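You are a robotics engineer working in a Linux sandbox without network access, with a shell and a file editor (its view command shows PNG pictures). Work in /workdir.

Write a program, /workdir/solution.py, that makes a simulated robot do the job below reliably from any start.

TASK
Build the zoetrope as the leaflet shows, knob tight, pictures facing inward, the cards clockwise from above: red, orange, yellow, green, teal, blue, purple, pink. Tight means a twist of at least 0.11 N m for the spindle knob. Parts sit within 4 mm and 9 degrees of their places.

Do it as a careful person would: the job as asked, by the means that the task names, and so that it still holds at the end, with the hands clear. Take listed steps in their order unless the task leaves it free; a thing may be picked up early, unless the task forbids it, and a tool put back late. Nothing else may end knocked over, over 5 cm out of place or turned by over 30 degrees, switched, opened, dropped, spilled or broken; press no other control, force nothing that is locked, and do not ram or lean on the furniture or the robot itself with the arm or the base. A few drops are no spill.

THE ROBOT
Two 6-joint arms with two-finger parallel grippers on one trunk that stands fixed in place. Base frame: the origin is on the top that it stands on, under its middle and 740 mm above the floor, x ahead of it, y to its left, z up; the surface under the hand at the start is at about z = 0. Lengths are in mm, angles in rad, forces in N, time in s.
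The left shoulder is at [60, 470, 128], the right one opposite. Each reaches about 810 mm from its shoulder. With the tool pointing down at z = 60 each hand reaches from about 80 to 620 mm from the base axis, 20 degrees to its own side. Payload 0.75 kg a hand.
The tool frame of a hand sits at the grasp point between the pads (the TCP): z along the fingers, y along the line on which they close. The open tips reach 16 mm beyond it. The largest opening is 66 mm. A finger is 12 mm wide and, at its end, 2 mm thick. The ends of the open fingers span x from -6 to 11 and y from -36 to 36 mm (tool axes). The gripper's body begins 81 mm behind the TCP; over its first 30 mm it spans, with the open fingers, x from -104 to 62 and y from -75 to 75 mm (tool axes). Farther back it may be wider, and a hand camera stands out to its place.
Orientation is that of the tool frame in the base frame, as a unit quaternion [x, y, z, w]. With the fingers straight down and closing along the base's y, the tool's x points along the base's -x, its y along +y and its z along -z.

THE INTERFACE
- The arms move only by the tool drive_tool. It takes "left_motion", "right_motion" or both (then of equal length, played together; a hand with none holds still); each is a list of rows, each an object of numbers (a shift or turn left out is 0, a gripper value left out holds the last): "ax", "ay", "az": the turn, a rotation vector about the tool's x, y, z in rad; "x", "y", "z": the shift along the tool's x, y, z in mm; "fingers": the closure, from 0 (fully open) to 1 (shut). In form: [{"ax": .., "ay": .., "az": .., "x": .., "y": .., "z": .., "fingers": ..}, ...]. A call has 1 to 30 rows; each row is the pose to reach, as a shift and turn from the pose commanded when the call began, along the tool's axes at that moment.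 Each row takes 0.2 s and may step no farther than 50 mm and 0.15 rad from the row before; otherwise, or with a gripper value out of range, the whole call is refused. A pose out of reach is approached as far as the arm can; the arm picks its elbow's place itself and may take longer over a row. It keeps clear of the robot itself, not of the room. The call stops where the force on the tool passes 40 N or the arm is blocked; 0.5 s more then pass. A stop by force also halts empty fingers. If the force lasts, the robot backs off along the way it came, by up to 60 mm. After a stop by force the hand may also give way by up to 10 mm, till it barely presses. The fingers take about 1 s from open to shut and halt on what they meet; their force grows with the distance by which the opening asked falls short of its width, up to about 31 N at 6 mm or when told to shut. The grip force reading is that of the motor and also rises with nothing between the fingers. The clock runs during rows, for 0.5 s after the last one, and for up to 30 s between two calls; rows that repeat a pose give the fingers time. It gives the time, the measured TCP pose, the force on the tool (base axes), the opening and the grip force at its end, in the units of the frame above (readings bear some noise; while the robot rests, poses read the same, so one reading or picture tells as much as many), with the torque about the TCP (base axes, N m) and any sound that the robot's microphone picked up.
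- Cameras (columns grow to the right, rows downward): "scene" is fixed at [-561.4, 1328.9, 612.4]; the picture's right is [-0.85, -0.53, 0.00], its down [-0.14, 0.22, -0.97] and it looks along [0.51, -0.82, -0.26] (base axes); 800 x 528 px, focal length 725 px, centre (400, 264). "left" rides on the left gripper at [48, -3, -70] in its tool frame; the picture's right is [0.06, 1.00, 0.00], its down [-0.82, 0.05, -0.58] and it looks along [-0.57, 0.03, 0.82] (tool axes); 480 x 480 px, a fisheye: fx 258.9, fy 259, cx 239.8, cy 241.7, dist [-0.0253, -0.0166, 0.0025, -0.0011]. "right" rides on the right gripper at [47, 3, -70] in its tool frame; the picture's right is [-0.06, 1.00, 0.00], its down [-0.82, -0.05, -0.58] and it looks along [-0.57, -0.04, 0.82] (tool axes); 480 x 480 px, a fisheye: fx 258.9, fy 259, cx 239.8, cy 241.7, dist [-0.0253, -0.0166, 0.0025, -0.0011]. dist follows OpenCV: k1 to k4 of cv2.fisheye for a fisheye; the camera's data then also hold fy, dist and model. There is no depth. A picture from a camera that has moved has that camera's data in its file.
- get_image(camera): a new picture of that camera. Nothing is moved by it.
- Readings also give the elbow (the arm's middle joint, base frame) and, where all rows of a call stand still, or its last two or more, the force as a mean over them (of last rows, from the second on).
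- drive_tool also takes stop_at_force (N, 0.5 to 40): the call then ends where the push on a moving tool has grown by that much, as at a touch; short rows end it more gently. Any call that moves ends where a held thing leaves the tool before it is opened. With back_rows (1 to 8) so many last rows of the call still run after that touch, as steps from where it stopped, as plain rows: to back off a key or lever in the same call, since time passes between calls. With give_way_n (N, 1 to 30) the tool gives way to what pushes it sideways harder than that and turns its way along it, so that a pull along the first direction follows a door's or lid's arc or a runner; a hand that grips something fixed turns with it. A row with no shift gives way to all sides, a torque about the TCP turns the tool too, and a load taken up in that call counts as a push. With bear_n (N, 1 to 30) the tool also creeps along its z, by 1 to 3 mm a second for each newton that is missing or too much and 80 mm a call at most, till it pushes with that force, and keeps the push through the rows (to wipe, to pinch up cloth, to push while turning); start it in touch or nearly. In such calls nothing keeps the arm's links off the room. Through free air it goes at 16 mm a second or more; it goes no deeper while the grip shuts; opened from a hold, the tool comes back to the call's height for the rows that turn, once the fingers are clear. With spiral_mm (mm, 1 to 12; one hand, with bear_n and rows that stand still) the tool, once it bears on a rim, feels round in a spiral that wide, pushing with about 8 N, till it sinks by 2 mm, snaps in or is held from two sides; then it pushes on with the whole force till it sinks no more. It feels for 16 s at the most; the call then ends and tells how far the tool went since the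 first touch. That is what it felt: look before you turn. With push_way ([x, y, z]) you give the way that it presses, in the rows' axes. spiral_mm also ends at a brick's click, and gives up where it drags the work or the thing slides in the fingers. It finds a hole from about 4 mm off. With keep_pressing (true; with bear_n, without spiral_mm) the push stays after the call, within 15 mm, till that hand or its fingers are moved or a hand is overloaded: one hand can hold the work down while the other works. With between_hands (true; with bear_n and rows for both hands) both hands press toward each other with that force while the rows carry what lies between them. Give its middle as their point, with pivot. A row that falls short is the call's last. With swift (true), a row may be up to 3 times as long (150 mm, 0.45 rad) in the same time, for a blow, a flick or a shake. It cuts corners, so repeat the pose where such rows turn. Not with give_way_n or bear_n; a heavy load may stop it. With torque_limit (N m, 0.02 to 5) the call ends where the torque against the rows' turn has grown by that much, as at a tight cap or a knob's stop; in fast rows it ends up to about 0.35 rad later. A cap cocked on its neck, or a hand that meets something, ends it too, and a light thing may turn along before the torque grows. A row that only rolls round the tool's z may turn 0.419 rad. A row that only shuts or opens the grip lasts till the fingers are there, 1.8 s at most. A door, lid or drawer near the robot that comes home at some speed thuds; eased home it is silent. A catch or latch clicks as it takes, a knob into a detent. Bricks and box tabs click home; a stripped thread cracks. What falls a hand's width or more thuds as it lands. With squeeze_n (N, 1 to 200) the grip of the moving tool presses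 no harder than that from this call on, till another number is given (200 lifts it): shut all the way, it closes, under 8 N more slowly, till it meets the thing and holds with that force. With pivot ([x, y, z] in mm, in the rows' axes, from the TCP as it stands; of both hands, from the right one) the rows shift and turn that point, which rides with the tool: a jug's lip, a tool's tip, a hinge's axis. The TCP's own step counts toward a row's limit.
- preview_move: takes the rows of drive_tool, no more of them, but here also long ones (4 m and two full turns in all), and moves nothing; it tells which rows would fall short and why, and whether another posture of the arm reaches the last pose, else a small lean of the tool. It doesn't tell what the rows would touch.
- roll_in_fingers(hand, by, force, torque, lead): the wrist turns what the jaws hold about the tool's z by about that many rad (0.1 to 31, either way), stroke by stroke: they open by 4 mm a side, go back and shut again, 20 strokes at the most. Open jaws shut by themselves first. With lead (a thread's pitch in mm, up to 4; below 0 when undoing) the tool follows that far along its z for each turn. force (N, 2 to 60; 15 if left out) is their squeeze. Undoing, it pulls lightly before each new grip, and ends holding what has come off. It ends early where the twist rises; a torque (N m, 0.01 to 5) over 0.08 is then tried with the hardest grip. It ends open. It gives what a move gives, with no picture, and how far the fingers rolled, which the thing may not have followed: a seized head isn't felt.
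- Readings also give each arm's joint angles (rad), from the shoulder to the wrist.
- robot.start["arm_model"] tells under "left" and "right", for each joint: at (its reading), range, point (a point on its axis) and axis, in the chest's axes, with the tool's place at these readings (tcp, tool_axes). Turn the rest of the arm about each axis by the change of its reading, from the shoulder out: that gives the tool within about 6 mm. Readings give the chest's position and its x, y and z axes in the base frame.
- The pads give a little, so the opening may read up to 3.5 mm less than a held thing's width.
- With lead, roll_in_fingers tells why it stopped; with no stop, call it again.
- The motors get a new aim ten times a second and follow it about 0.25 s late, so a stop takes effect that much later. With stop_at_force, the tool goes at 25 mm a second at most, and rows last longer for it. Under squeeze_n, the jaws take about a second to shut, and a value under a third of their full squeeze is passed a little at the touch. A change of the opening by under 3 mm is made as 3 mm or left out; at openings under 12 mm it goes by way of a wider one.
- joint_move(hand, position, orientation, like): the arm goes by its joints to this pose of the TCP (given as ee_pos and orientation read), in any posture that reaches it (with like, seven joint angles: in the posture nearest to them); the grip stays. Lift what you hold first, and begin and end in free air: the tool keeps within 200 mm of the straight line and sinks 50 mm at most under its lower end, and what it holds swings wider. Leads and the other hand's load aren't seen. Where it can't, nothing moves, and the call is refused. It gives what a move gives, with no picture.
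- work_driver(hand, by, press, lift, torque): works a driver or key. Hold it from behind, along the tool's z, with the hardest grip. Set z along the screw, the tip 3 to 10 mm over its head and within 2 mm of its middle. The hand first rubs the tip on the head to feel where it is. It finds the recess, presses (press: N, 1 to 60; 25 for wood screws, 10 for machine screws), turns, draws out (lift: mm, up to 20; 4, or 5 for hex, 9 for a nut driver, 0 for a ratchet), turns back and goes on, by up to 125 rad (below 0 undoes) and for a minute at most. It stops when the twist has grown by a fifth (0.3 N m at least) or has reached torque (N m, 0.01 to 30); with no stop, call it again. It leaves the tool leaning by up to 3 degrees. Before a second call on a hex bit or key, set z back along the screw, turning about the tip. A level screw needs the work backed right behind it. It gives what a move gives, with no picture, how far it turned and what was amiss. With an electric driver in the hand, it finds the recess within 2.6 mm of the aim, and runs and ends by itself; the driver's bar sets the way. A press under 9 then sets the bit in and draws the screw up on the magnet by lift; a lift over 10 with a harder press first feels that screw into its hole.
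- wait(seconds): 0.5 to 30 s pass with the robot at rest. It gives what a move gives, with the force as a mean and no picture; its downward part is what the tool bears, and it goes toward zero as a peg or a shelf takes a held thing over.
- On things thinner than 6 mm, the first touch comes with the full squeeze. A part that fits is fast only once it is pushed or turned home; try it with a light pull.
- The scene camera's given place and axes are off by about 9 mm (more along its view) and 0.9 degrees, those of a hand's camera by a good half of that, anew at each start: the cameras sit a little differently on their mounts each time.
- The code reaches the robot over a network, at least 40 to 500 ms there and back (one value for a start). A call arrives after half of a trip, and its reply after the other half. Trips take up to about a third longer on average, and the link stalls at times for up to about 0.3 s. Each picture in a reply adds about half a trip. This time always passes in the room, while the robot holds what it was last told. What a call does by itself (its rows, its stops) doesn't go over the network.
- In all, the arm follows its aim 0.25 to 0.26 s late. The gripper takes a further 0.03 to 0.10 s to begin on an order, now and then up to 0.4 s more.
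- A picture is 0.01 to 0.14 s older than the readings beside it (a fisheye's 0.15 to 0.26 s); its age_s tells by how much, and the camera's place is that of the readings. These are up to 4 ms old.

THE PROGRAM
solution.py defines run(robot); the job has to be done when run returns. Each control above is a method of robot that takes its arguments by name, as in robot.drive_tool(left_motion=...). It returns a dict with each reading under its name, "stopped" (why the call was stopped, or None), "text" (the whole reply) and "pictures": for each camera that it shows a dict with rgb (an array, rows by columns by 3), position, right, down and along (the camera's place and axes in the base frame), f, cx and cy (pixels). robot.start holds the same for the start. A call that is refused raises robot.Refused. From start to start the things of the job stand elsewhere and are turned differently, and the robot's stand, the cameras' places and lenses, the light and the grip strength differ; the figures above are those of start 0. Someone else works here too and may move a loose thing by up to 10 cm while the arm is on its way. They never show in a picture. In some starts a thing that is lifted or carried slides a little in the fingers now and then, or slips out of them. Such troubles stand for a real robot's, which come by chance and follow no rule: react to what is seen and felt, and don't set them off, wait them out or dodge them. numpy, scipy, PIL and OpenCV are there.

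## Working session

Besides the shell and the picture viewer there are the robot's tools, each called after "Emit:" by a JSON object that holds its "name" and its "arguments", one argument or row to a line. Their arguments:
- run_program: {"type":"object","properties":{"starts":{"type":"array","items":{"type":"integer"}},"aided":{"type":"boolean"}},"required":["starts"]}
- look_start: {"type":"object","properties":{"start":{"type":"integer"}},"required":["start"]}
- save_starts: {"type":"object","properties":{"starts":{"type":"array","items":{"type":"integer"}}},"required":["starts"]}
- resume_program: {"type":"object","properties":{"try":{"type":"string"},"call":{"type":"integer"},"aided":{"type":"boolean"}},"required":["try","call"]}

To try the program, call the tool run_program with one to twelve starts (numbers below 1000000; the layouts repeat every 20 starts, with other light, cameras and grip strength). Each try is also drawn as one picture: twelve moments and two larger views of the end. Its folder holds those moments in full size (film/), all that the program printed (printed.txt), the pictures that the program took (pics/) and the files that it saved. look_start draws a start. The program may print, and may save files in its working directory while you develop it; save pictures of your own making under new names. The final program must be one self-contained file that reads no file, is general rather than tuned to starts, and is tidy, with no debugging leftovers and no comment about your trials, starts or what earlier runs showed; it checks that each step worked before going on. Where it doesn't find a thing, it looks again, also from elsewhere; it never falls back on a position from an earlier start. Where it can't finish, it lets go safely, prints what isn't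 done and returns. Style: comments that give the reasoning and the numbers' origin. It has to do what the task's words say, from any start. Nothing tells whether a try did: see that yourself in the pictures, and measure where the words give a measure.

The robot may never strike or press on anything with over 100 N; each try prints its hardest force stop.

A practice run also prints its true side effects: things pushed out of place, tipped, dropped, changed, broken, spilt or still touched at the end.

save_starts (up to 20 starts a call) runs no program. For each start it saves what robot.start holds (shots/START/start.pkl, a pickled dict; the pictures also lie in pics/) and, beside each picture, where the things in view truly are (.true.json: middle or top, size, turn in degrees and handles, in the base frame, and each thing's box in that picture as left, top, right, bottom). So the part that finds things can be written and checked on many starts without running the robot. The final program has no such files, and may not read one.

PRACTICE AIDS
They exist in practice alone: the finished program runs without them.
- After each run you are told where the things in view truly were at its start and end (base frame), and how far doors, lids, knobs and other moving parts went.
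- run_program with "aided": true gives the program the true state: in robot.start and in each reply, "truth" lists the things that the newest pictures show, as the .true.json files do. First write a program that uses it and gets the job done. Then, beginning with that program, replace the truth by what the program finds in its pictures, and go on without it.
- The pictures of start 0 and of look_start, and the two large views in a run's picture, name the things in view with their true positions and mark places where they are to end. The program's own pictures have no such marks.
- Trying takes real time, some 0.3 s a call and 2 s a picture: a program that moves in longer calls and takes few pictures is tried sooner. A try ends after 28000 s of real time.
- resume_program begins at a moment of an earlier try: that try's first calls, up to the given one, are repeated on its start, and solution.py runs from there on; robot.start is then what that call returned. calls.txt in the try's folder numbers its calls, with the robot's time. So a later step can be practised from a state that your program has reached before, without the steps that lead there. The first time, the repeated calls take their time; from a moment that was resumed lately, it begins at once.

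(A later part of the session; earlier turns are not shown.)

```bash
cd /workdir && cat src/p2_parts.py
```

```text
# ---------------------------------------------------------------------------------------------
# The parts in the pictures
# ---------------------------------------------------------------------------------------------
# A part's edges are an array of rows (point, tangent, outward) in its own frame; outward leads off
# the face that the edge bounds. Its pose is (place, axes).

def ring(radius, z, count=36, outward=1):
    out = heading(np.arange(count) * 2 * np.pi / count)
    return np.stack([radius * out + z * UP, np.cross(UP, out), outward * out], 1)


def line(a, b, outward, count):
    a, b = np.array(a, float), np.array(b, float)
    return np.array([[a + t * (b - a), unit(b - a), outward] for t in (np.arange(count) + 0.5) / count])


def placed(edges, pose):
    edges = edges @ pose[1].T
    edges[:, 0] += pose[0]
    return edges


def first_edges(view, edges, reach):
    """Scans each edge from its face outward, reach pixels to either side, for the first clear change
    of colour. Returns the pixels found, the directions scanned, and where there was any."""
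    px = view.pixels(edges[:, 0])
    normal = unit(view.pixels(edges[:, 0] + 0.01 * edges[:, 1]) - px)[:, ::-1] * [-1, 1]
    normal *= np.sign(((view.pixels(edges[:, 0] + 0.01 * edges[:, 2]) - px) * normal).sum(1))[:, None]
    t = np.arange(-reach - 1, reach + 1.01, 0.5)
    scan = px[:, None] + t[:, None] * normal[:, None]
    profile = sum(sample(view.soft, scan + k * normal[:, None, ::-1] * [-1, 1]) for k in (-1, 0, 1)) / 3
    change = np.linalg.norm(profile[:, 2:] - profile[:, :-2], axis=2)
    a, b, c = change[:, :-2], change[:, 1:-1], change[:, 2:]
    peak = (b >= a) & (b > c) & (b > np.maximum(0.35 * change.max(1, keepdims=True), 4))
    k, each = peak.argmax(1), np.arange(len(px))
    a, b, c = a[each, k], b[each, k], c[each, k]
    offset = t[k + 2] + 0.25 * (a - c) / np.minimum(a - 2 * b + c, -1e-6)
    return px + offset[:, None] * normal, normal, peak.any(1)


def fit_part(views, edges, pose, shift, turn, reaches=(6, 4, 3, 2)):
    """Refines a part's pose, which may be off by shift along and by turn about each axis.
    Also returns how much of the edges in view fits, from 0 to 1."""
    def moved(x):
        return pose[0] + x[:3], rot(x[3:]) @ pose[1]

    x, stiffness = np.zeros(6), np.maximum(np.r_[shift * np.ones(3), turn * np.ones(3)], 1e-5) ** -2
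    for reach in reaches:
        seen, total, now = [], 0, placed(edges, moved(x))
        for view in views:
            px, normal, found = first_edges(view, now, reach)
            shown = view.sees(now[:, 0])
            seen.append((view, edges[found & shown, 0], px[found & shown], normal[found & shown]))
            total += shown.sum()

        def residuals(y):    # in pixels, since neighbouring edge points err together
            p, R = moved(y)
            return np.hstack([((v.pixels(p + own @ R.T) - px) * normal).sum(1) for v, own, px, normal in seen])

        for _ in range(3):
            e, J = jacobian(residuals, x)
            x = x + robust_step(J, e, reach / 2, stiffness, x)[0]
    return moved(x), np.exp(-e ** 2).sum() / max(total, 20)


def face_edges(part):
    """The top face of a round part, about the part's middle. Its side is left out: that mirrors the ground."""
    top = part.height / 2
    edges = [ring(part.radius, top, 42), ring(part.hole, top, 18, -1)]
    if part is KNOB:
        edges[1] = ring(BRASS_R, top, 18, -1)
    return np.vstack(edges)


def turntable_edges():
    """The turntable about its hub's middle: the disc's rim and slots, and the top of the hub."""
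    z = DISC_LEVEL
    slot = np.vstack([line([SLOT_R + s * SLOT_GAP, -12, z], [SLOT_R + s * SLOT_GAP, 12, z], [-s, 0, 0], 5) for s in (1, -1)]
                     + [line([SLOT_R - 1, s * SLOT_HALF, z], [SLOT_R + 1, s * SLOT_HALF, z], [0, -s, 0], 2) for s in (1, -1)])
    return np.vstack([ring(DISC_R, z, 64)] + [slot @ about_z(k * np.pi / 4).T for k in range(8)])


def stand_edges():
    """The top of the stand's plate, between the blocks of the nest that it sits in."""
    side = np.vstack([line([STAND_HALF, a, 0], [STAND_HALF, b, 0], [1, 0, 0], n)
                      for a, b, n in ((-42, -38, 2), (-10, 10, 8), (38, 42, 2))])
    return np.vstack([side @ about_z(k * np.pi / 2).T for k in range(4)])


def panel_edges():
    """A card's picture side, about the middle of the card's top; the picture faces along -x."""
    x, low = -CARD_THICK / 2, HOLDER_TOP + 4 - CARD_TOP
    return np.vstack([line([x, -PANEL_HALF, -BAND_H], [x, PANEL_HALF, -BAND_H], UP, 10),
                      line([x, -CARD_HALF, 0], [x, CARD_HALF, 0], UP, 10)]
                     + [line([x, s * PANEL_HALF, -BAND_H], [x, s * PANEL_HALF, low], [0, s, 0], 8) for s in (1, -1)]
                     + [line([x, s * CARD_HALF, 0], [x, s * CARD_HALF, -BAND_H], [0, s, 0], 4) for s in (1, -1)])


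# The searched ground in steps of 2 mm: the board and the table around it, up to the leaflet.
GROUND = np.stack(np.meshgrid(np.arange(-330.0, 190, 2), np.arange(-470.0, 470, 2), 0.0, indexing="ij"), -1)[:, :, 0]


def spots(views, z, inner, outer):
    """Places at height z where a patch is ringed by something else, with a score and the view, the
    best first. inner and outer are (function that scores a view's pixels, least radius, greatest radius)."""
    found = []
    for view in views:
        points = GROUND + z * UP
        shown = (view.sees(points) & (unit(points - view.p)[..., 2] < -0.5)).astype(np.float32)
        score = 1.0
        for scorer, least, greatest in (inner, outer):
            r = np.hypot(*np.mgrid[-greatest:greatest + 1:2, -greatest:greatest + 1:2])
            kernel = ((r >= least) & (r <= greatest)).astype(np.float32)
            weight = np.maximum(cv2.filter2D(shown, -1, kernel), 0.75 * kernel.sum())
            score = score * cv2.filter2D(view.at(scorer(view), points) * shown, -1, kernel) / weight
        peaks = (score == ndimage.maximum_filter(score, 15)) & (score > 0.25)
        found += [(s, p, view) for s, p in zip(score[peaks], points[peaks])]
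    return sorted(found, key=lambda spot: -spot[0])


def grey(view):
    return view.like(GREY, 0.16)


def wooden(view):
    return view.like(WOOD, 0.16)


def coloured(view, colour):
    return view.like(CARDS[colour], 0.12 + 0.2 * np.hypot(*CARDS[colour]))


def ground(view):
    return np.maximum(view.like(BOARD, 0.12), view.like(TABLE, 0.12))


def surface(place):
    """The height of what a loose part would stand on here."""
    return BOARD_TOP if (np.abs(place[:2]) < BOARD_HALF).all() else 0.0


def face_centre(view, part, place):
    """The middle of the part's top face near this place and at its height, and a score from 0 to 1.
    Brightness does not tell the parts apart, as the black knob may glint. The ring round the middle
    does: the collar's bore is darker than its face, the knob's brass is brighter."""
    steps = np.arange(-9, 9.1, 0.75)
    places = place + np.stack(np.meshgrid(steps, steps, 0.0), -1).reshape(-1, 3)
    red = np.log(view.soft[..., 0] + 10)
    sign, radius = (1, 3.8) if part is KNOB else (-1, 3.2)
    middle, face = (np.sort(sign * view.at(red, places[:, None] + ring(r, 0, 12)[:, 0]), 1) for r in (radius, 7.8))
    score = middle[:, :6].mean(1) - face[:, -3:].mean(1)
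    best = places[score.argmax()]
    return best, min(score.max() / 0.2, 1) * view.sees(best)


def find_round(views, part):
    """Sightings of the loose collar or knob as (score, middle of its top face, view), the best first.
    Their height is a guess, so each is a line of sight rather than a place."""
    found = []
    for score, place, view in spots(views, 18.0, (grey, 6, 10), (ground, 20, 26))[:12]:
        centre, match = face_centre(view, part, place)
        if score * match > 0.3:
            found.append((score * match, centre, view))
    return sorted(found, key=lambda sighting: -sighting[0])


def fit_round(sightings, part):
    """The part's pose from sightings of it, and how well it fits. It stands level unless a tilted
    pose, as on the board's edge, fits clearly better."""
    views, edges, (_, top, view) = [s[2] for s in sightings], face_edges(part), sightings[0]
    z = surface(view.on_level(view.pixels(top), 20.0)) + part.height
    level = fit_part(views, edges, (view.on_level(view.pixels(top), z) - part.height / 2 * UP, np.eye(3)),
                     [3, 3, 0.3], 0, (4, 3, 2))
    axes = [rot(heading(k * np.pi / 4) * 30 * DEG) for k in range(8)]
    tilted = max((fit_part(views, edges, (top - R[:, 2] * part.height / 2, R), 3, [0.3, 0.3, 0], (4, 3, 2)) for R in axes),
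                 key=lambda fit: fit[1])
    return tilted if tilted[1] > level[1] + 0.12 else level


def slot_phase(view, centre):
    """The angle of one of the eight slots, for a level disc whose top has this centre."""
    angles = np.arange(360) * DEG
    slots, inside = (centre + r * heading(angles) for r in (SLOT_R, SLOT_R - 6))
    contrast = np.linalg.norm(view.at(view.soft, slots) - view.at(view.soft, inside), axis=1)
    usable = view.sees(slots) & view.sees(inside) & (view.at(grey(view), inside) > 0.5)
    if usable.sum() < 45:
        return 0.0
    contrast = np.minimum(contrast[usable], np.percentile(contrast[usable], 70))
    return np.angle(((contrast - contrast.mean()) * np.exp(8j * angles[usable])).sum()) / 8


def best_step(view, image, poses, inside, outside):
    """Of these poses of a part, the one for which the image is highest at its points inside
    against its points outside, and that step."""
    places, axes = (np.array(a) for a in zip(*poses))
    inside, outside = (places[:, None] + points @ axes.transpose(0, 2, 1) for points in (inside, outside))
    shown = view.sees(inside) & view.sees(outside)
    steps = ((view.at(image, inside) - view.at(image, outside)) * shown).sum(1) / np.maximum(shown.sum(1), shown.shape[1] / 3)
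    return poses[steps.argmax()], steps.max()


def match_rim(view, poses):
    """Of these poses of the turntable, the one that is greyest inside the rim against outside."""
    return best_step(view, grey(view), poses, *(ring(DISC_R + d, DISC_LEVEL, 64)[:, 0] for d in (-2.5, 2.5)))[0]


def fit_turntable(view, middle):
    """The loose turntable's pose near this middle of its hub, and how well it fits."""
    steps = np.arange(-12.0, 12.1, 2)
    pose = match_rim(view, [(middle + [x, y, z], np.eye(3)) for x in steps for y in steps for z in (-4, 0, 4)])
    pose = fit_part([view], ring(DISC_R, DISC_LEVEL, 64), pose, 3, [0.02, 0.02, 0], (4, 3))[0]
    pose = pose[0], pose[1] @ about_z(slot_phase(view, pose[0] + DISC_LEVEL * UP))
    return fit_part([view], np.vstack([turntable_edges(), face_edges(HUB)]), pose, 2, [0.03, 0.03, 0.1], (3, 2))


def find_part(views, part):
    """The pose of a loose round part in these views, or None."""
    if part is HUB:    # a wooden hub in a grey disc
        fits = [fit_turntable(view, view.on_level(view.pixels(place), 27.0) - 7 * UP)
                for _, place, view in spots(views, 28.0, (wooden, 4, 12), (grey, 34, 54))[:3]]
    else:
        sightings = find_round(views, part)
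        fits = [fit_round([s for s in sightings if np.linalg.norm(s[1] - first[1]) < 12][:3], part) for first in sightings[:3]]
    pose, match = max(fits, key=lambda fit: fit[1], default=(None, 0))
    return pose if match > 0.55 else None


def find_stand(views):
    """The pose of the top of the stand's plate, or None: a wooden square on the board."""
    for _, place, view in spots(views, STAND_TOP, (wooden, 0, 44), (lambda v: 1 - wooden(v), 66, 76))[:3]:
        pose, share = fit_part([view], stand_edges(), (place, np.eye(3)), [8, 8, 0], [0, 0, 0.05], (12, 8, 5, 3, 2))
        if share > 0.5:
            return pose
    return None


def card_front(view, colour, tops, axes):
    """How well the picture side of this card shows with its top at each of these places, from 0 to 1:
    a band of the card's colour over a white panel."""
    band = tops[:, None] + np.array([[-1.5, y, z] for y in (-19, -9, 0, 9, 19) for z in (-4, -12)]) @ axes.T
    panel = tops[:, None] + np.array([[-1.5, y, z] for y in (-15, 0, 15) for z in (-20, -24)]) @ axes.T
    return (view.at(coloured(view, colour), band) * view.sees(band)).mean(1) * view.at(view.like(GREY, 0.2), panel).mean(1)


def find_card(views, colour):
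    """The middle of the top of this card in its holder, or None. The holders are fixed on the board
    and show the pictures to the robot."""
    places = GROUND[(np.abs(GROUND[..., :2]) < BOARD_HALF).all(-1)] + CARD_TOP * UP
    fronts = []
    for view in views:
        near = places[(view.at(coloured(view, colour), places - 8 * UP) > 0.5) & (places[:, 0] > view.p[0] + 40)]
        if len(near):
            score = card_front(view, colour, near, np.eye(3))
            if score.max() > 0.4:
                fronts.append((score.max(), near[score.argmax()], view))
    if not fronts:
        return None
    place = max(fronts, key=lambda front: front[0])[1]
    views = [view for _, p, view in fronts if np.linalg.norm(p - place) < 10]
    pose, share = fit_part(views, panel_edges(), (place, np.eye(3)), [3, 3, 0], 0, (3, 2, 2))
    return pose[0] if share > 0.5 else None


def stands_there(view, colour, pose):
    """Whether this card shows its picture side in this pose, and no more than 3 mm higher."""
    if card_front(view, colour, pose[0][None], pose[1])[0] < 0.3:
        return False
    return fit_part([view], panel_edges(), pose, [0.4, 0.4, 3], 0, (3, 2))[0][0][2] < pose[0][2] + 3


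def turned(pose, centre, turn):
    R = rot(turn)
    return centre + R @ (pose[0] - centre), R @ pose[1]


def fit_held_card(view, pose, pinch):
    """A held card's pose in the tool frame, from its last one. The hand's camera sees the card's near edge as
    a tan strip. Where that meets the darker top tells how far the card has slid down, its lower end how
    the card has pivoted between the pads, and its sides how it hangs across them."""
    view = view.from_hand()
    view.hidden = np.zeros_like(view.hidden)    # the strip lies in front of the fingers
    tan = np.clip(view.tint[..., 0] - view.tint[..., 1], 0.05, 0.5)
    bright = np.log(view.soft[..., 0] + 10)
    eye = within(pose, (view.p, view.R))[0]
    near, shoulder = np.sign(eye[1]), TAB_H - CARD_H

    def points(xs, ys, zs):
        return np.stack(np.meshgrid(xs, near * np.array(ys, float), zs), -1).reshape(-1, 3)

    def refine(image, poses, inside, outside):
        best, step = best_step(view, image, poses, inside, outside)
        return best if step > 0.12 else pose

    across, beside, depths = [-0.7, 0, 0.7], np.array([0.4, 1, 2, 3]), np.arange(shoulder + 3, shoulder + 36, 3)
    sides = [s for s in (1, -1) if s * eye[0] < CARD_THICK / 2]    # where no face shows beside the strip
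    for _ in range(3):
        pose = refine(bright, [(pose[0] - s * pose[1][:, 2], pose[1]) for s in np.arange(-4, 10, 0.2)],
                      points(across, [CARD_HALF], -beside), points(across, CARD_HALF - 1.3 * beside, 0))
        pose = refine(tan, [turned(pose, pinch, pose[1][:, 0] * a) for a in np.arange(-0.25, 0.25, 0.002)],
                      points(across, CARD_HALF - 0.6 * beside, shoulder), points(across, CARD_HALF + 0.6 * beside, shoulder))
        pose = refine(tan, [turned(pose, pinch, pose[1][:, 1] * a) for a in np.arange(-0.045, 0.045, 0.001)],
                      *(points([s * (CARD_THICK / 2 + d * k) for s in sides for k in (0.3, 0.7)], [CARD_HALF], depths) for d in (-1, 1)))
    return pose
```

```bash
cd /workdir && cat src/p3_arm.py
```

```text
# ---------------------------------------------------------------------------------------------
# The arms
# ---------------------------------------------------------------------------------------------

MOVING_JOINTS = [0, 1, 3, 4, 5, 6]    # the third of the seven listed joints is fixed
FULL_OPENING = 66.0


class Calibration:
    """A Kalman filter for what lies between the joint readings and the camera's true pose: the
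    base's place and turn on the board, and for each arm six joint offsets, the sag of shoulder
    and elbow, and the error of the stated camera mount (shift, turn)."""
    SLOTS = {"left": slice(4, 18), "right": slice(18, 32)}

    def __init__(self):
        arm = [0.03] * 6 + [0.01] * 2 + [4.0] * 3 + [0.006] * 3
        self.x = np.array([-330.0] + [0.0] * 31)    # the board lies within the arms' reach, ahead
        self.P = np.diag(np.array([70.0, 70.0, 2.0, 0.1] + arm + arm) ** 2)


class Arm:
    """One arm. Poses are (place, axes) of the tool in the board frame."""

    def __init__(self, robot, hand, calibration):
        self.robot, self.hand, self.calibration = robot, hand, calibration
        start = robot.start
        model, chest = start["arm_model"][hand], np.array(start["chest position"])
        self.q_model = np.array(model["at"])[MOVING_JOINTS]
        self.limits = np.array(model["range"])[MOVING_JOINTS]
        self.points = np.array(model["point"])[MOVING_JOINTS] + chest
        self.axes = unit(np.array(model["axis"])[MOVING_JOINTS])
        self.tcp = np.array(model["tcp"]) + chest
        self.tool_axes = Rotation.from_matrix(np.array(model["tool_axes"]).T).as_matrix()
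        picture = start["pictures"][hand]
        tool = Rotation.from_quat(start[hand + "_orientation"]).as_matrix()
        camera = Rotation.from_matrix(np.c_[picture["right"], picture["down"], picture["along"]]).as_matrix()
        self.stated_mount = (tool.T @ camera, tool.T @ (np.array(picture["position"]) - start[hand + "_ee_pos"]))
        self.mount = self.stated_mount
        self.note(start)
        self.command = None    # the joint angles that the motors aim at, while that is known
        self.last_fix = self.q
        self.load = None    # what the hand holds: a round part, or a card's colour
        self.held = None    # its pose in the tool frame

    # --- kinematics ---

    def _chain(self, q):
        """The tool's place and axes in the base frame, and their Jacobian."""
        R, shift, axes, points = np.eye(3), np.zeros(3), [], []
        for axis, point, angle in zip(self.axes, self.points, q - self.q_model):
            axes.append(R @ axis)
            points.append(R @ point + shift)
            turn = rot(axis * angle)
            shift, R = shift + R @ (point - turn @ point), R @ turn
        p = R @ self.tcp + shift
        return p, R @ self.tool_axes, np.hstack([np.cross(axes, p - np.array(points)), axes]).T

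    def _camera(self, q, x):
        own = x[Calibration.SLOTS[self.hand]]
        lever = -self._chain(q)[2][2]
        p, R, _ = self._chain(q + own[:6] + np.array([0, own[6] * lever[1] / 500, own[7] * lever[2] / 300, 0, 0, 0]))
        base = about_z(x[3])
        return base @ R @ rot(own[11:]) @ self.stated_mount[0], x[:3] + base @ (p + R @ (self.stated_mount[1] + own[8:11]))

    def _tool(self, camera):
        R = camera[0] @ self.mount[0].T
        return camera[1] - R @ self.mount[1], R

    def pose(self, q=None):
        """The true pose at these joint readings, by default the latest."""
        return self._tool(self._camera(self.q if q is None else q, self.calibration.x))

    def joints_for(self, pose, q):
        """The readings near q at which the tool truly has this pose, or None if out of reach."""
        base = about_z(self.calibration.x[3])
        for _ in range(40):
            p, R = self.pose(q)
            error = np.r_[base.T @ (pose[0] - p), base.T @ rotvec(pose[1] @ R.T)]
            step = np.linalg.solve(self._chain(q)[2], error)
            q = q + step / max(1, np.abs(step).max() / 0.3)
            if np.abs(step).max() < 2e-5:
                return q if q[2] > 0.1 else None    # short of the straight elbow, where it is stiff
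        return None

    def reaches(self, pose, margin=0.1):
        """The joints for this pose if all keep a margin to their limits, else None."""
        shoulder = self.shoulder()
        out = np.arctan2(pose[0][1] - shoulder[1], pose[0][0] - shoulder[0])
        yaw = np.arctan2(-pose[1][0, 1], pose[1][1, 1])
        q = self.joints_for(pose, np.array([out * self.axes[0, 2], 0.2, 1.3, 0, 1.6,
                                            wrap(out - yaw) * self.axes[0, 2]]))
        if q is None:
            return None
        q[5] = wrap(q[5])
        return q if ((q > self.limits[:, 0] + margin) & (q < self.limits[:, 1] - margin)).all() else None

    def shoulder(self):
        x = self.calibration.x
        return x[:3] + about_z(x[3]) @ self.points[1]

    def outward(self, place):
        """The heading from the shoulder to this place."""
        return np.arctan2(*(np.asarray(place)[:2] - self.shoulder()[:2])[::-1])

    # --- sensing ---

    def note(self, reply):
        self.q = np.array(reply[self.hand + "_joint angles"])[MOVING_JOINTS]
        self.width = reply[self.hand + "_grip_width"]
        self.force = np.array(reply[self.hand + "_ft_force"])
        self.reply = reply

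    def look(self, picture=None):
        """A picture with its pose in the board frame; a good fix also improves the calibration."""
        if picture is None:
            self.relax()    # also gives the picture, which lags the readings, time to catch up
            picture = self.robot.get_image(camera=self.hand)["pictures"][self.hand]
        cal = self.calibration
        view = View(picture, *self._camera(self.q, cal.x))
        view.hidden = finger_mask(view, self.mount, self.width)
        expected = (view.R, view.p)

        def change(x):
            R, p = self._camera(self.q, x)
            return np.r_[rotvec(R @ expected[0].T), p - expected[1]]

        fix = fit_grid(view)
        if fix is not None:
            # The joint offsets wander by a mrad or so with posture and load.
            offsets = np.arange(6) + Calibration.SLOTS[self.hand].start
            cal.P[offsets, offsets] += 3e-4 ** 2 + 2e-3 ** 2 * np.abs(self.q - self.last_fix).max()
            self.last_fix = self.q
            H = jacobian(change, cal.x, 1e-5)[1]
            # The encoders count in steps of 1.5 mrad, a scatter of 0.45 mrad.
            noise = fix[2] + H[:, offsets] @ H[:, offsets].T * 6e-4 ** 2 + np.diag([5e-4] * 3 + [0.1] * 3) ** 2
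            S = H @ cal.P @ H.T + noise
            view.R, view.p = fix[:2]
            settle_cell(view, expected[1], S[3:5, 3:5])
            surprise = np.r_[rotvec(view.R @ expected[0].T), view.p - expected[1]]
            gain = cal.P @ H.T @ np.linalg.inv(S)
            cal.x = cal.x + gain @ surprise
            cal.P = cal.P - gain @ S @ gain.T
            view.located = True
        view.tool = self._tool((view.R, view.p))
        return view

    # --- moving ---

    def _friction(self, q):
        """How far each joint sags from its command, and how far friction can hold it from there either
        way. Both grow with the load's lever. Fitted to slow sweeps of the joints in several postures."""
        lever = -self._chain(q)[2][2]
        return (np.array([0, 0.037 * lever[1], 0.026 * lever[2], 0, 0, 0]) * 1e-3,
                np.array([2.2, 4.1 + 0.02 * lever[1], 7.2, 3.1, 2.6, 2.4]) * 1e-3)

    def _known_command(self):
        """Rows count from the commanded pose, which no reading tells. At first and after a stop it is
        set by the one call that takes a pose outright, to where the arm stays as it is."""
        if self.command is None:
            self.command = self.q - self._friction(self.q)[0]
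            p, R, _ = self._chain(self.command)
            try:
                self.note(self.robot.joint_move(hand=self.hand, position=p.tolist(), like=self.reply[self.hand + "_joint angles"],
                                                orientation=Rotation.from_matrix(R).as_quat().tolist()))
            except self.robot.Refused:
                pass    # the guess is then off by the joints' play at most, and the pictures show that
        return self.command

    def _path(self, goals, stride):
        """Joint readings, one for each row, along straight lines through the goal poses."""
        path, q, (p0, R0) = [], self.q, self.pose()
        for p1, R1 in goals:
            end = self.reaches((p1, R1), 0.02)
            if end is None:
                raise Trouble(f"the {self.hand} arm does not reach {np.round(p1)}")
            # The wrist goes the way round that keeps it inside its range.
            yaw = (end[0] - q[0] - end[5] + q[5]) * self.axes[0, 2]
            swing = rotvec(R0.T @ about_z(-yaw) @ R1)
            n = max(np.linalg.norm(p1 - p0) / stride, (abs(yaw) + np.linalg.norm(swing)) / 0.11)
            t = np.linspace(0, 1, int(1.2 * n) + 2)[1:]
            for s in t - 0.6 * (stride > 10) * np.sin(2 * np.pi * t) / np.pi / 2:    # eased if fast, against overshoot
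                q = self.joints_for((p0 + s * (p1 - p0), about_z(s * yaw) @ R0 @ rot(s * swing)), q)
                if q is None:
                    raise Trouble(f"the {self.hand} arm has no way to {np.round(p1)}")
                path.append(q)
            p0, R0 = p1, R1
        return path

    def _rows(self, commands, opening=None):
        p0, R0, _ = self._chain(self._known_command())
        rows = []
        for command in commands:
            p, R, _ = self._chain(command)
            row = dict(zip(("x", "y", "z", "ax", "ay", "az"), np.r_[R0.T @ (p - p0), rotvec(R0.T @ R)].tolist()))
            if opening is not None:
                row["fingers"] = float(np.clip(1 - opening / FULL_OPENING, 0, 1))
            rows.append(row)
        return rows

    def drive(self, rows, **options):
        """Returns why the call was stopped, or None."""
        self.note(self.robot.drive_tool(**{self.hand + "_motion": rows}, **options))
        if self.reply["stopped"] or "as far as the arm can" in self.reply["text"]:
            self.command = None
        return self.reply["stopped"]

    def _send(self, commands, opening=None, **options):
        rows = self._rows(commands, opening)
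        self.command = commands[-1]
        return self.drive(rows, **options)

    def relax(self):
        """Aims the motors so that the joints hold still by themselves. Left to friction, they creep."""
        self._send([self.q - self._friction(self.q)[0]])

    def passes(self, goals):
        """Whether the arm gets through these poses without meeting a limit or the robot itself."""
        try:
            path = np.array(self._path(goals, 60.0))
            rows = self._rows([q - self._friction(q)[0] for q in path[::-1][::len(path) // 30 + 1][::-1]])
            return "fall short" not in self.robot.preview_move(**{self.hand + "_motion": rows})["text"]
        except (Trouble, self.robot.Refused):
            return False

    def move(self, *goals, stride=28.0, opening=None):
        """Goes through the goal poses at stride mm a row."""
        self._follow(self._path(goals, stride), opening)

    def _follow(self, path, opening=None):
        """Each joint's command leads it by what friction will hold back."""
        commands, lead, turned, way = [], self._known_command() - self.q, self.q, np.zeros(6)
        for q in path:
            moved = np.abs(q - turned) > 6e-4
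            way, turned = np.where(moved, np.sign(q - turned), way), np.where(moved, q, turned)
            sag, play = self._friction(q)
            lead = lead + np.clip(way * play - sag - lead, -0.02, 0.02) if q is not path[-1] else way * play - sag
            commands.append(turned + lead)
        for first in range(0, len(commands), 30):
            stopped = self._send(commands[first:first + 30], opening)
            if stopped:
                raise Trouble(f"the {self.hand} arm was stopped: {stopped}")

    def nudge(self, point, shift, yaw):
        """Shifts a point of the tool sideways by a millimetre or two, with the wrist alone. Its joints
        have the least play and the shortest levers, and the hand tips by a quarter degree a millimetre."""
        axes = self.pose()[1]

        def effect(turn):
            p, R = self.pose(self.q + np.r_[0, 0, 0, turn])
            return np.r_[(p + R @ point)[:2], rotvec(R @ axes.T)[2]]

        self._follow([self.q + np.r_[0, 0, 0, np.linalg.solve(jacobian(effect, np.zeros(3))[1], np.r_[shift[:2], yaw])]])

    def roll(self, angle, step, **options):
        """Rolls the last joint, clockwise from above. Returns why it stopped, or None."""
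        turns = np.linspace(0, angle, int(np.ceil(abs(angle) / step)) + 1)[1:]
        commands = self._known_command() + turns[:, None] * np.eye(6)[5]
        for first in range(0, len(commands), 30):
            stopped = self._send(commands[first:first + 30], **options)
            if stopped:
                return stopped
        return None

    def grip(self, opening, squeeze=200):
        self.drive([{"fingers": float(np.clip(1 - opening / FULL_OPENING, 0, 1))}], squeeze_n=squeeze)
        return self.width

    def release(self, opening):
        self.load = self.held = None
        self.grip(opening)


def hand_points(opening):
    """Points at most 10 mm apart on the outside of the hand, in the tool frame. The fingers, their
    rail and the camera were measured in side views by the other hand; the body is as stated."""
    def patch(xs, ys, z):
        xs, ys = (np.linspace(a, b, int((b - a) / 10) + 2) for a, b in (xs, ys))
        return np.stack(np.meshgrid(xs, ys, z), -1).reshape(-1, 3)

    points = [patch((-20, 20), (-75, 75), -64), patch((40, 64), (-20, 20), -72), patch((-104, 62), (-75, 75), -81)]
    for z in np.linspace(TIP[2], -57, 10):
        low, high, inner, outer = (np.interp(-z, [-15.5, 0, 20, 40, 57], row) for row in
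                                   ([-2, -7, -14, -21, -27], [8, 11, 15, 21, 27], [0, 1.5, 3.5, 5.5, 7], [2, 8.5, 17, 24, 26]))
        finger = patch((low, high), (opening / 2 + inner, opening / 2 + outer), z)
        points += [finger, finger * [1, -1, 1]]
    return np.vstack(points)
```

```bash
cd /workdir && sed -n 1,300p src/p4_job.py
```

```text
# ---------------------------------------------------------------------------------------------
# The job
# ---------------------------------------------------------------------------------------------

PARKED = {"left": (np.array([-70.0, 370.0, 215.0]), hand_down(-20 * DEG)),
          "right": (np.array([-70.0, -320.0, 215.0]), hand_down(20 * DEG))}
# First looks as (place, yaw, opening). They cover the board, and the changes of yaw and opening
# separate the camera's mount from the joints' offsets.
SURVEY = {"left": [([-20, 170, 190], -40, 40), ([-50, 210, 200], 0, 66), ([-70, 320, 200], -60, 20)],
          "right": [([100, -230, 200], 0, 66), ([-70, -205, 200], 0, 66), ([-110, -90, 200], -90, 40), ([0, -40, 180], 50, 20)]}
# Cards go in over the stand's corners, where a push cannot tip it, and edge-on to the arm, so that the
# slot's narrow way is governed by the base joint, which has the least play. The hands lean to reach that far.
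STATION = {"left": 45 * DEG, "right": -45 * DEG}
CARD_LEAN = 25 * DEG
PINCH = np.array([2.5, 0.0, 12.0])    # the pads bear just behind the fingertips
CARD_PINCH = 14.0                     # below the card's top: on the band of colour, above the picture
# How far above a part's middle it is pinched: the tips stay 2.5 mm and more off what it stands on.
PINCH_HEIGHT = {COLLAR: -0.5, HUB: 6.0, KNOB: -1.0}
TWIST_WANTED = 0.185    # N m as read: 0.11 asked for, 0.03 of joint friction, and a margin for noise


def pinch_of(part):
    """The knob is taken on the wrist's axis, as it is going to be turned."""
    return PINCH * [part is not KNOB, 1, 1]


def lean_for(axis):
    """The hand's lean at which this direction of the tool frame points up."""
    return np.arctan2(-axis[0], -axis[2])


class Job:
    def __init__(self, robot):
        calibration = Calibration()
        self.robot = robot
        self.left, self.right = (Arm(robot, hand, calibration) for hand in ("left", "right"))
        self.stand = None    # the pose of the top of its plate
        self.loose = {}      # round part: its pose when last seen, or None
        self.holders = {}    # colour: the middle of the card's top in its holder
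        self.table = None    # the mounted turntable's pose, with its x through the red card's slot
        self.seated = []     # the colours that stand in the turntable
        self.done = []

    # --- getting about ---

    def spindle(self, z):
        return at_height(self.stand[0], z)

    def clearance(self, points, but=None):
        """The least distance from these points to the things on the table. Each is taken as an upright
        block: its middle, its half sizes, the radius of its corners and its top."""
        blocks = [(self.stand[0], (52, 52), 0, STAND_TOP), (self.stand[0], (0, 0), 4, SPINDLE_TOP)]
        if self.table is not None:
            blocks += [(self.stand[0], (0, 0), DISC_R, DISC_TOP), (self.stand[0], (0, 0), HUB.radius, SPINDLE_TOP + 3)]
        for top in self.holders.values():
            blocks += [(top, (2, CARD_HALF), 0, CARD_TOP), (top, (7, 28), 0, HOLDER_TOP)]
        for part, pose in self.loose.items():
            if pose is not None and part is not but:
                blocks.append((pose[0], (0, 0), part.radius + 2, pose[0][2] + part.height / 2 + 2))
                if part is HUB:
                    blocks.append((pose[0], (0, 0), DISC_R, pose[0][2] + DISC_LEVEL))
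        # The leaflet stands 20 mm or more behind the board and leans back by 27 degrees.
        least = 0.89 * (BOARD_HALF[0] + 20 + 0.5 * points[:, 2] - points[:, 0]).min()
        for middle, half, radius, top in blocks:
            beside = np.linalg.norm(np.maximum(np.abs(points[:, :2] - middle[:2]) - half, 0), axis=1) - radius
            least = min(least, np.hypot(np.maximum(beside, 0), np.maximum(points[:, 2] - top, 0)).min())
        return least

    def headroom(self, arm):
        """The height of the TCP at which the hand and its load pass 18 mm over everything."""
        hang = 16 if arm.load is None else 82 if arm.load in CARDS else 36 if arm.load is HUB else 24
        return (DISC_TOP - TAB_H + CARD_H if self.seated else CARD_TOP) + 18 + hang

    def route(self, arm, goal):
        """Up, across and down to the goal."""
        here, z = arm.pose(), self.headroom(arm)
        up = [raised(here, z - here[0][2])] if here[0][2] < z - 5 else []
        return up + ([raised(goal, z - goal[0][2])] if goal[0][2] < z - 5 else []) + [goal]

    def travel(self, arm, goal, opening=None):
        self.park(self.left if arm is self.right else self.right)
        arm.move(*self.route(arm, goal), opening=opening)

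    def park(self, arm):
        if np.linalg.norm(arm.pose()[0] - PARKED[arm.hand][0]) > 70:
            arm.move(*self.route(arm, PARKED[arm.hand]))

    def first_passable(self, options):
        """Of (cost, arm, pose), the cheapest that the arm can get to. The mast stands close to the board,
        so the pose is tried 10 mm nearer to it, to leave room for corrections."""
        for _, arm, pose in sorted(options, key=lambda option: option[0])[:80]:
            self.park(self.left if arm is self.right else self.right)
            toward_mast = unit(at_height(arm.calibration.x[:2] - pose[0][:2], 0))
            if arm.passes(self.route(arm, (pose[0] + 10 * toward_mast, pose[1]))):
                return arm, pose
        raise Trouble("no way of the hands leads there")

    def look(self, arm):
        """A picture in which the cards that stand in the turntable mask what is behind them."""
        view = arm.look()
        for colour in self.seated:
            p, R = self.seat(colour)
            view.hide(p + np.array([[0, -1, 0], [0, 1, 0], [0, 1, -1], [0, -1, -1]]) * [1, CARD_HALF, CARD_H - TAB_H] @ R.T)
        return view

    def line_up(self, arm, point, aim, tolerance):
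        """Brings a point of the tool to its aim, by looking and correcting. aim(view) gives the place and
        the hand's axes that are wanted; tolerance holds along the tool's x and y. Returns the last view."""
        for attempt in range(12):
            view = self.look(arm)
            place, axes = aim(view)
            shift, turn = place - view.tool[0] - view.tool[1] @ point(), rotvec(axes @ view.tool[1].T)
            off = at_height(shift, 0) @ axes[:, :2]
            if np.linalg.norm(off) > 3.5 or np.linalg.norm(turn) > 1.5 * DEG or abs(shift[2]) > 2.7:
                # The shoulder and elbow only come to rest predictably at the end of a slow way down.
                goal = (place - axes @ point(), axes)
                if shift[2] > -2.7:
                    arm.move(raised(goal, 7), stride=6)
                arm.move(goal, stride=3)
            # A correction is itself some 0.6 mm off, so the demand eases with each one.
            elif np.linalg.norm(off / tolerance) > 1 + attempt / 8 or abs(turn[2]) > DEG:
                arm.nudge(point(), shift, turn[2])
            else:
                return view
        raise Trouble(f"the {arm.hand} hand does not come to rest where it should")

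    def lower(self, arm, view, point, z, stride=3.0):
        """Goes straight down from where the view was taken until this point of the tool is at height z."""
        arm.move(raised(arm.pose(), z - (view.tool[0] + view.tool[1] @ point)[2]), stride=stride)

    # --- finding things ---

    def survey(self):
        shots = {arm: [(arm.look(self.robot.start["pictures"][arm.hand]), arm.width)] for arm in (self.left, self.right)}
        for arm, taken in shots.items():
            for place, yaw, opening in SURVEY[arm.hand]:
                arm.move((np.array(place, float), hand_down(yaw * DEG)), opening=opening)
                taken.append((arm.look(), arm.width))
            arm.mount = fit_mount(taken, arm.stated_mount)
        views = [view for taken in shots.values() for view, _ in taken if view.located]
        self.stand = find_stand(views) or self.search("stand", find_stand)
        for colour in CARDS:
            top = find_card(views, colour)
            self.holders[colour] = self.search(colour + " card", lambda v: find_card(v, colour)) if top is None else top
        self.loose = {part: find_part(views, part) for part in (COLLAR, HUB, KNOB)}

    def search(self, name, find, near=np.zeros(3)):
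        """Looks down on one patch of the table after the other, the nearest first, until find succeeds."""
        patches = [at_height(near, 0)] + [np.array([x, y, 0.0]) for x in (-190, -60, 90) for y in range(-390, 391, 130)]
        for patch in sorted(patches, key=lambda p: np.linalg.norm(p - near)):
            options = [(np.linalg.norm(patch - arm.shoulder()) + 20 * abs(turn), arm,
                        (at_height(patch, 190), hand_down(arm.outward(patch) + turn)))
                       for arm in (self.left, self.right) for turn in (0, 1.5, -1.5)]
            try:
                arm, pose = self.first_passable([option for option in options if option[1].reaches(option[2]) is not None])
            except Trouble:
                continue
            self.travel(arm, pose, FULL_OPENING)
            found = find([self.look(arm)])
            if found is not None:
                return found
        raise Trouble(f"the {name} is nowhere to be seen")

    # --- the round parts ---

    def fits_spindle(self, arm, part, lean):
        """Whether this arm can put the part on the spindle, held so that it is upright at this lean."""
        if part is KNOB:
            return arm is self.right and abs(lean) < 6 * DEG
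        return abs(lean) < 31 * DEG and arm.reaches((self.spindle(150), hand_down(arm.outward(self.stand[0]), lean))) is not None

    def grasp_pose(self, part, axes):
        middle, own = self.loose[part]
        place = middle + own[:, 2] * PINCH_HEIGHT[part] - axes @ pinch_of(part)
        tips = place + np.array([[x, y, TIP[2]] for x in (-4, 10) for y in (-1.8 * part.radius, 1.8 * part.radius)]) @ axes.T
        return place + UP * max(0, *(surface(tip) + 1.5 - tip[2] for tip in tips)), axes

    def choose_grasp(self, part):
        """The arm and the hand's pose for taking the part: clear of everything, the pads on the part's
        side, and if it can be, so that the part goes straight on to the spindle."""
        points, options = hand_points(2 * part.radius + 16), []
        for yaw in np.arange(0, 360, 15) * DEG:
            for lean in np.array([0, 15, -15, 25, -25, 35]) * DEG:
                pose = self.grasp_pose(part, hand_down(yaw, lean))
                axis = self.loose[part][1][:, 2] @ pose[1]
                room = self.clearance(pose[0] + points @ pose[1].T, part)
                if abs(axis[1]) > 0.17 or room < 3:
                    continue
                for arm in (self.left, self.right):
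                    q = arm.reaches(pose, 0.25)
                    if q is not None and arm.reaches(raised(pose, 145 - pose[0][2])) is not None:
                        cost = 4 * max(12 - room, 0) + 20 * (abs(lean) + abs(lean_for(axis))) + 3 * abs(q[5]) + 60 * abs(axis[1])
                        options.append((cost + 35 * (not self.fits_spindle(arm, part, lean_for(axis))), arm, pose))
        return self.first_passable(options)

    def pick(self, part):
        """Takes the loose part and returns the arm. The hand looks again at each step down, since
        somebody may have moved the part meanwhile."""
        near = np.zeros(3)
        for _ in range(6):
            if self.loose[part] is None:
                self.loose[part] = self.search(part.name, lambda views: find_part(views, part), near)
            arm, grasp = self.choose_grasp(part)
            planned, views = self.loose[part], []
            near = planned[0]
            self.travel(arm, raised(grasp, self.headroom(arm) + 5 - grasp[0][2]), 2 * part.radius + 16)
            for height, stride in ((45, 14), (20, 6), (0, 4), (None, 0)):
                views = [self.look(arm)] + views[:1]
                seen = self.loose[part] = self.sight(views, part) if height is not None else self.sight(views[:1], part)
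                if seen is None or np.linalg.norm(seen[0] - near) > 6 or seen[1][:, 2] @ planned[1][:, 2] < np.cos(15 * DEG):
                    break
                if height is not None:
                    arm.move(raised(self.grasp_pose(part, grasp[1]), height), stride=stride)
            else:
                if self.close_on(arm, part, views[0]):
                    return arm
        raise Trouble(f"the {part.name} could not be picked up")

    def sight(self, views, part):
        """The part's pose in these views, the newest first. It is looked for where it was, then anywhere."""
        old, edges = self.loose[part], face_edges(part)
        if part is HUB:
            edges = np.vstack([edges, turntable_edges()])
        tilted = tilt_of(old[1]) > 0.01
        pose, match = fit_part(views[:1], edges, old, [2, 2, 0.5], [0.05 * tilted, 0.05 * tilted, 0.05], (4, 3, 2))
        if match > 0.7 or (match > 0.45 and len(views) == 1 and np.linalg.norm(views[0].tool[0] - pose[0]) < 30):
            return pose
        return find_part(views[:1], part)

    def close_on(self, arm, part, view):
        """Shuts the fingers on the part and lifts it. Returns whether the hand has it."""
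        held = within(view.tool, self.loose[part])
        if np.linalg.norm(held[0] + held[1][:, 2] * PINCH_HEIGHT[part] - pinch_of(part)) > 4.5:
            return False
        if abs(arm.grip(0, 200 if part is KNOB else 15) + 1 - 2 * part.radius) > 2.5:
            arm.release(2 * part.radius + 16)
            return False
        # The pads centre the part and square it to themselves.
        axis = unit(held[1][:, 2] * [1, 0, 1])
        arm.load, arm.held = part, (held[0] * [1, 0, 1], np.c_[np.cross([0, 1, 0], axis), [0, 1, 0], axis])
        self.loose[part] = None
        arm.move(raised(arm.pose(), 30), stride=8)
        return True

    def check_load(self, arm, view):
        """Measures how the part now lies in the fingers."""
        part, edges = arm.load, face_edges(arm.load)
        if abs(arm.width + 1 - 2 * part.radius) > 3.5:
            raise Trouble(f"the {part.name} has slipped out of the fingers")
        if part is HUB:
            edges = np.vstack([edges, ring(DISC_R, DISC_LEVEL, 64)])
        # A small face shows its tilt to 2 degrees only, so a lesser change is not believed.
        pose = fit_part([view.from_hand()], edges, arm.held, [2, 0.3, 3], [0, 0.1, 0], (8, 5, 3, 2))[0]
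        if part is not HUB and pose[1][:, 2] @ arm.held[1][:, 2] > np.cos(3.5 * DEG):
            pose = fit_part([view.from_hand()], edges, arm.held, [1, 0.3, 2], 0, (5, 3, 2))[0]
        arm.held = pose

    def set_down(self, arm):
        """Stands the held part on a free spot of the board, from which it can be taken straight."""
        part, options = arm.load, []
        lean = np.clip(lean_for(arm.held[1][:, 2]), -25 * DEG, 30 * DEG)
        points = hand_points(2 * part.radius + 16)
        for x in (-100, -75, -50):
            for y in range(-260, 261, 20):
                spot = np.array([x, y, BOARD_TOP + part.height / 2 + 1.5])
                if np.linalg.norm(spot[:2] - self.stand[0][:2]) < DISC_R + 45 or self.right.reaches(raised((spot, hand_down(0)), 140)) is None:
                    continue
                for turn in (0, 0.8, -0.8, 1.6, -1.6):
                    axes = hand_down(arm.outward(spot) + turn, lean)
                    pose = (spot - axes @ arm.held[0], axes)
                    room = min(self.clearance(pose[0] + points @ axes.T) + 15, self.clearance(spot[None]) - 25)
                    if room > 20 and arm.reaches(raised(pose, 130)) is not None:
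                        options.append((np.linalg.norm(spot - arm.pose()[0]) - 6 * min(room, 35) + 10 * abs(turn) - x, arm, pose))
        pose = self.first_passable(options)[1]
        self.travel(arm, raised(pose, 30))
        arm.move(raised(pose, 12), stride=6)
        view = self.look(arm)
        self.check_load(arm, view)
        own = view.tool[1] @ arm.held[1]
        lowest = part.height / 2 * abs(own[2, 2]) + part.radius * np.sin(tilt_of(own))
        self.lower(arm, view, arm.held[0], BOARD_TOP + lowest + 0.5)
        place = compose(arm.pose(), arm.held)[0]
        arm.release(2 * part.radius + 16)
        self.loose[part] = (at_height(place, BOARD_TOP + part.height / 2), np.eye(3))

    def make_room(self):
        """The turntable overhangs the stand. A knob that lies there is moved aside first."""
        if self.loose[KNOB] is None:
            self.loose[KNOB] = self.search(KNOB.name, lambda views: find_part(views, KNOB))
        if np.linalg.norm(self.loose[KNOB][0][:2] - self.stand[0][:2]) < DISC_R + 26:
            self.set_down(self.pick(KNOB))

    def see_stand(self, view):
        """The stand has a little play in its nest. Once on, the turntable hides it and shows its place."""
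        if self.table is None:
            pose, match = fit_part([view], stand_edges(), self.stand, [1, 1, 0], [0, 0, 0.02], (3, 2))
            self.stand = pose if match > 0.5 else self.stand
        else:
```

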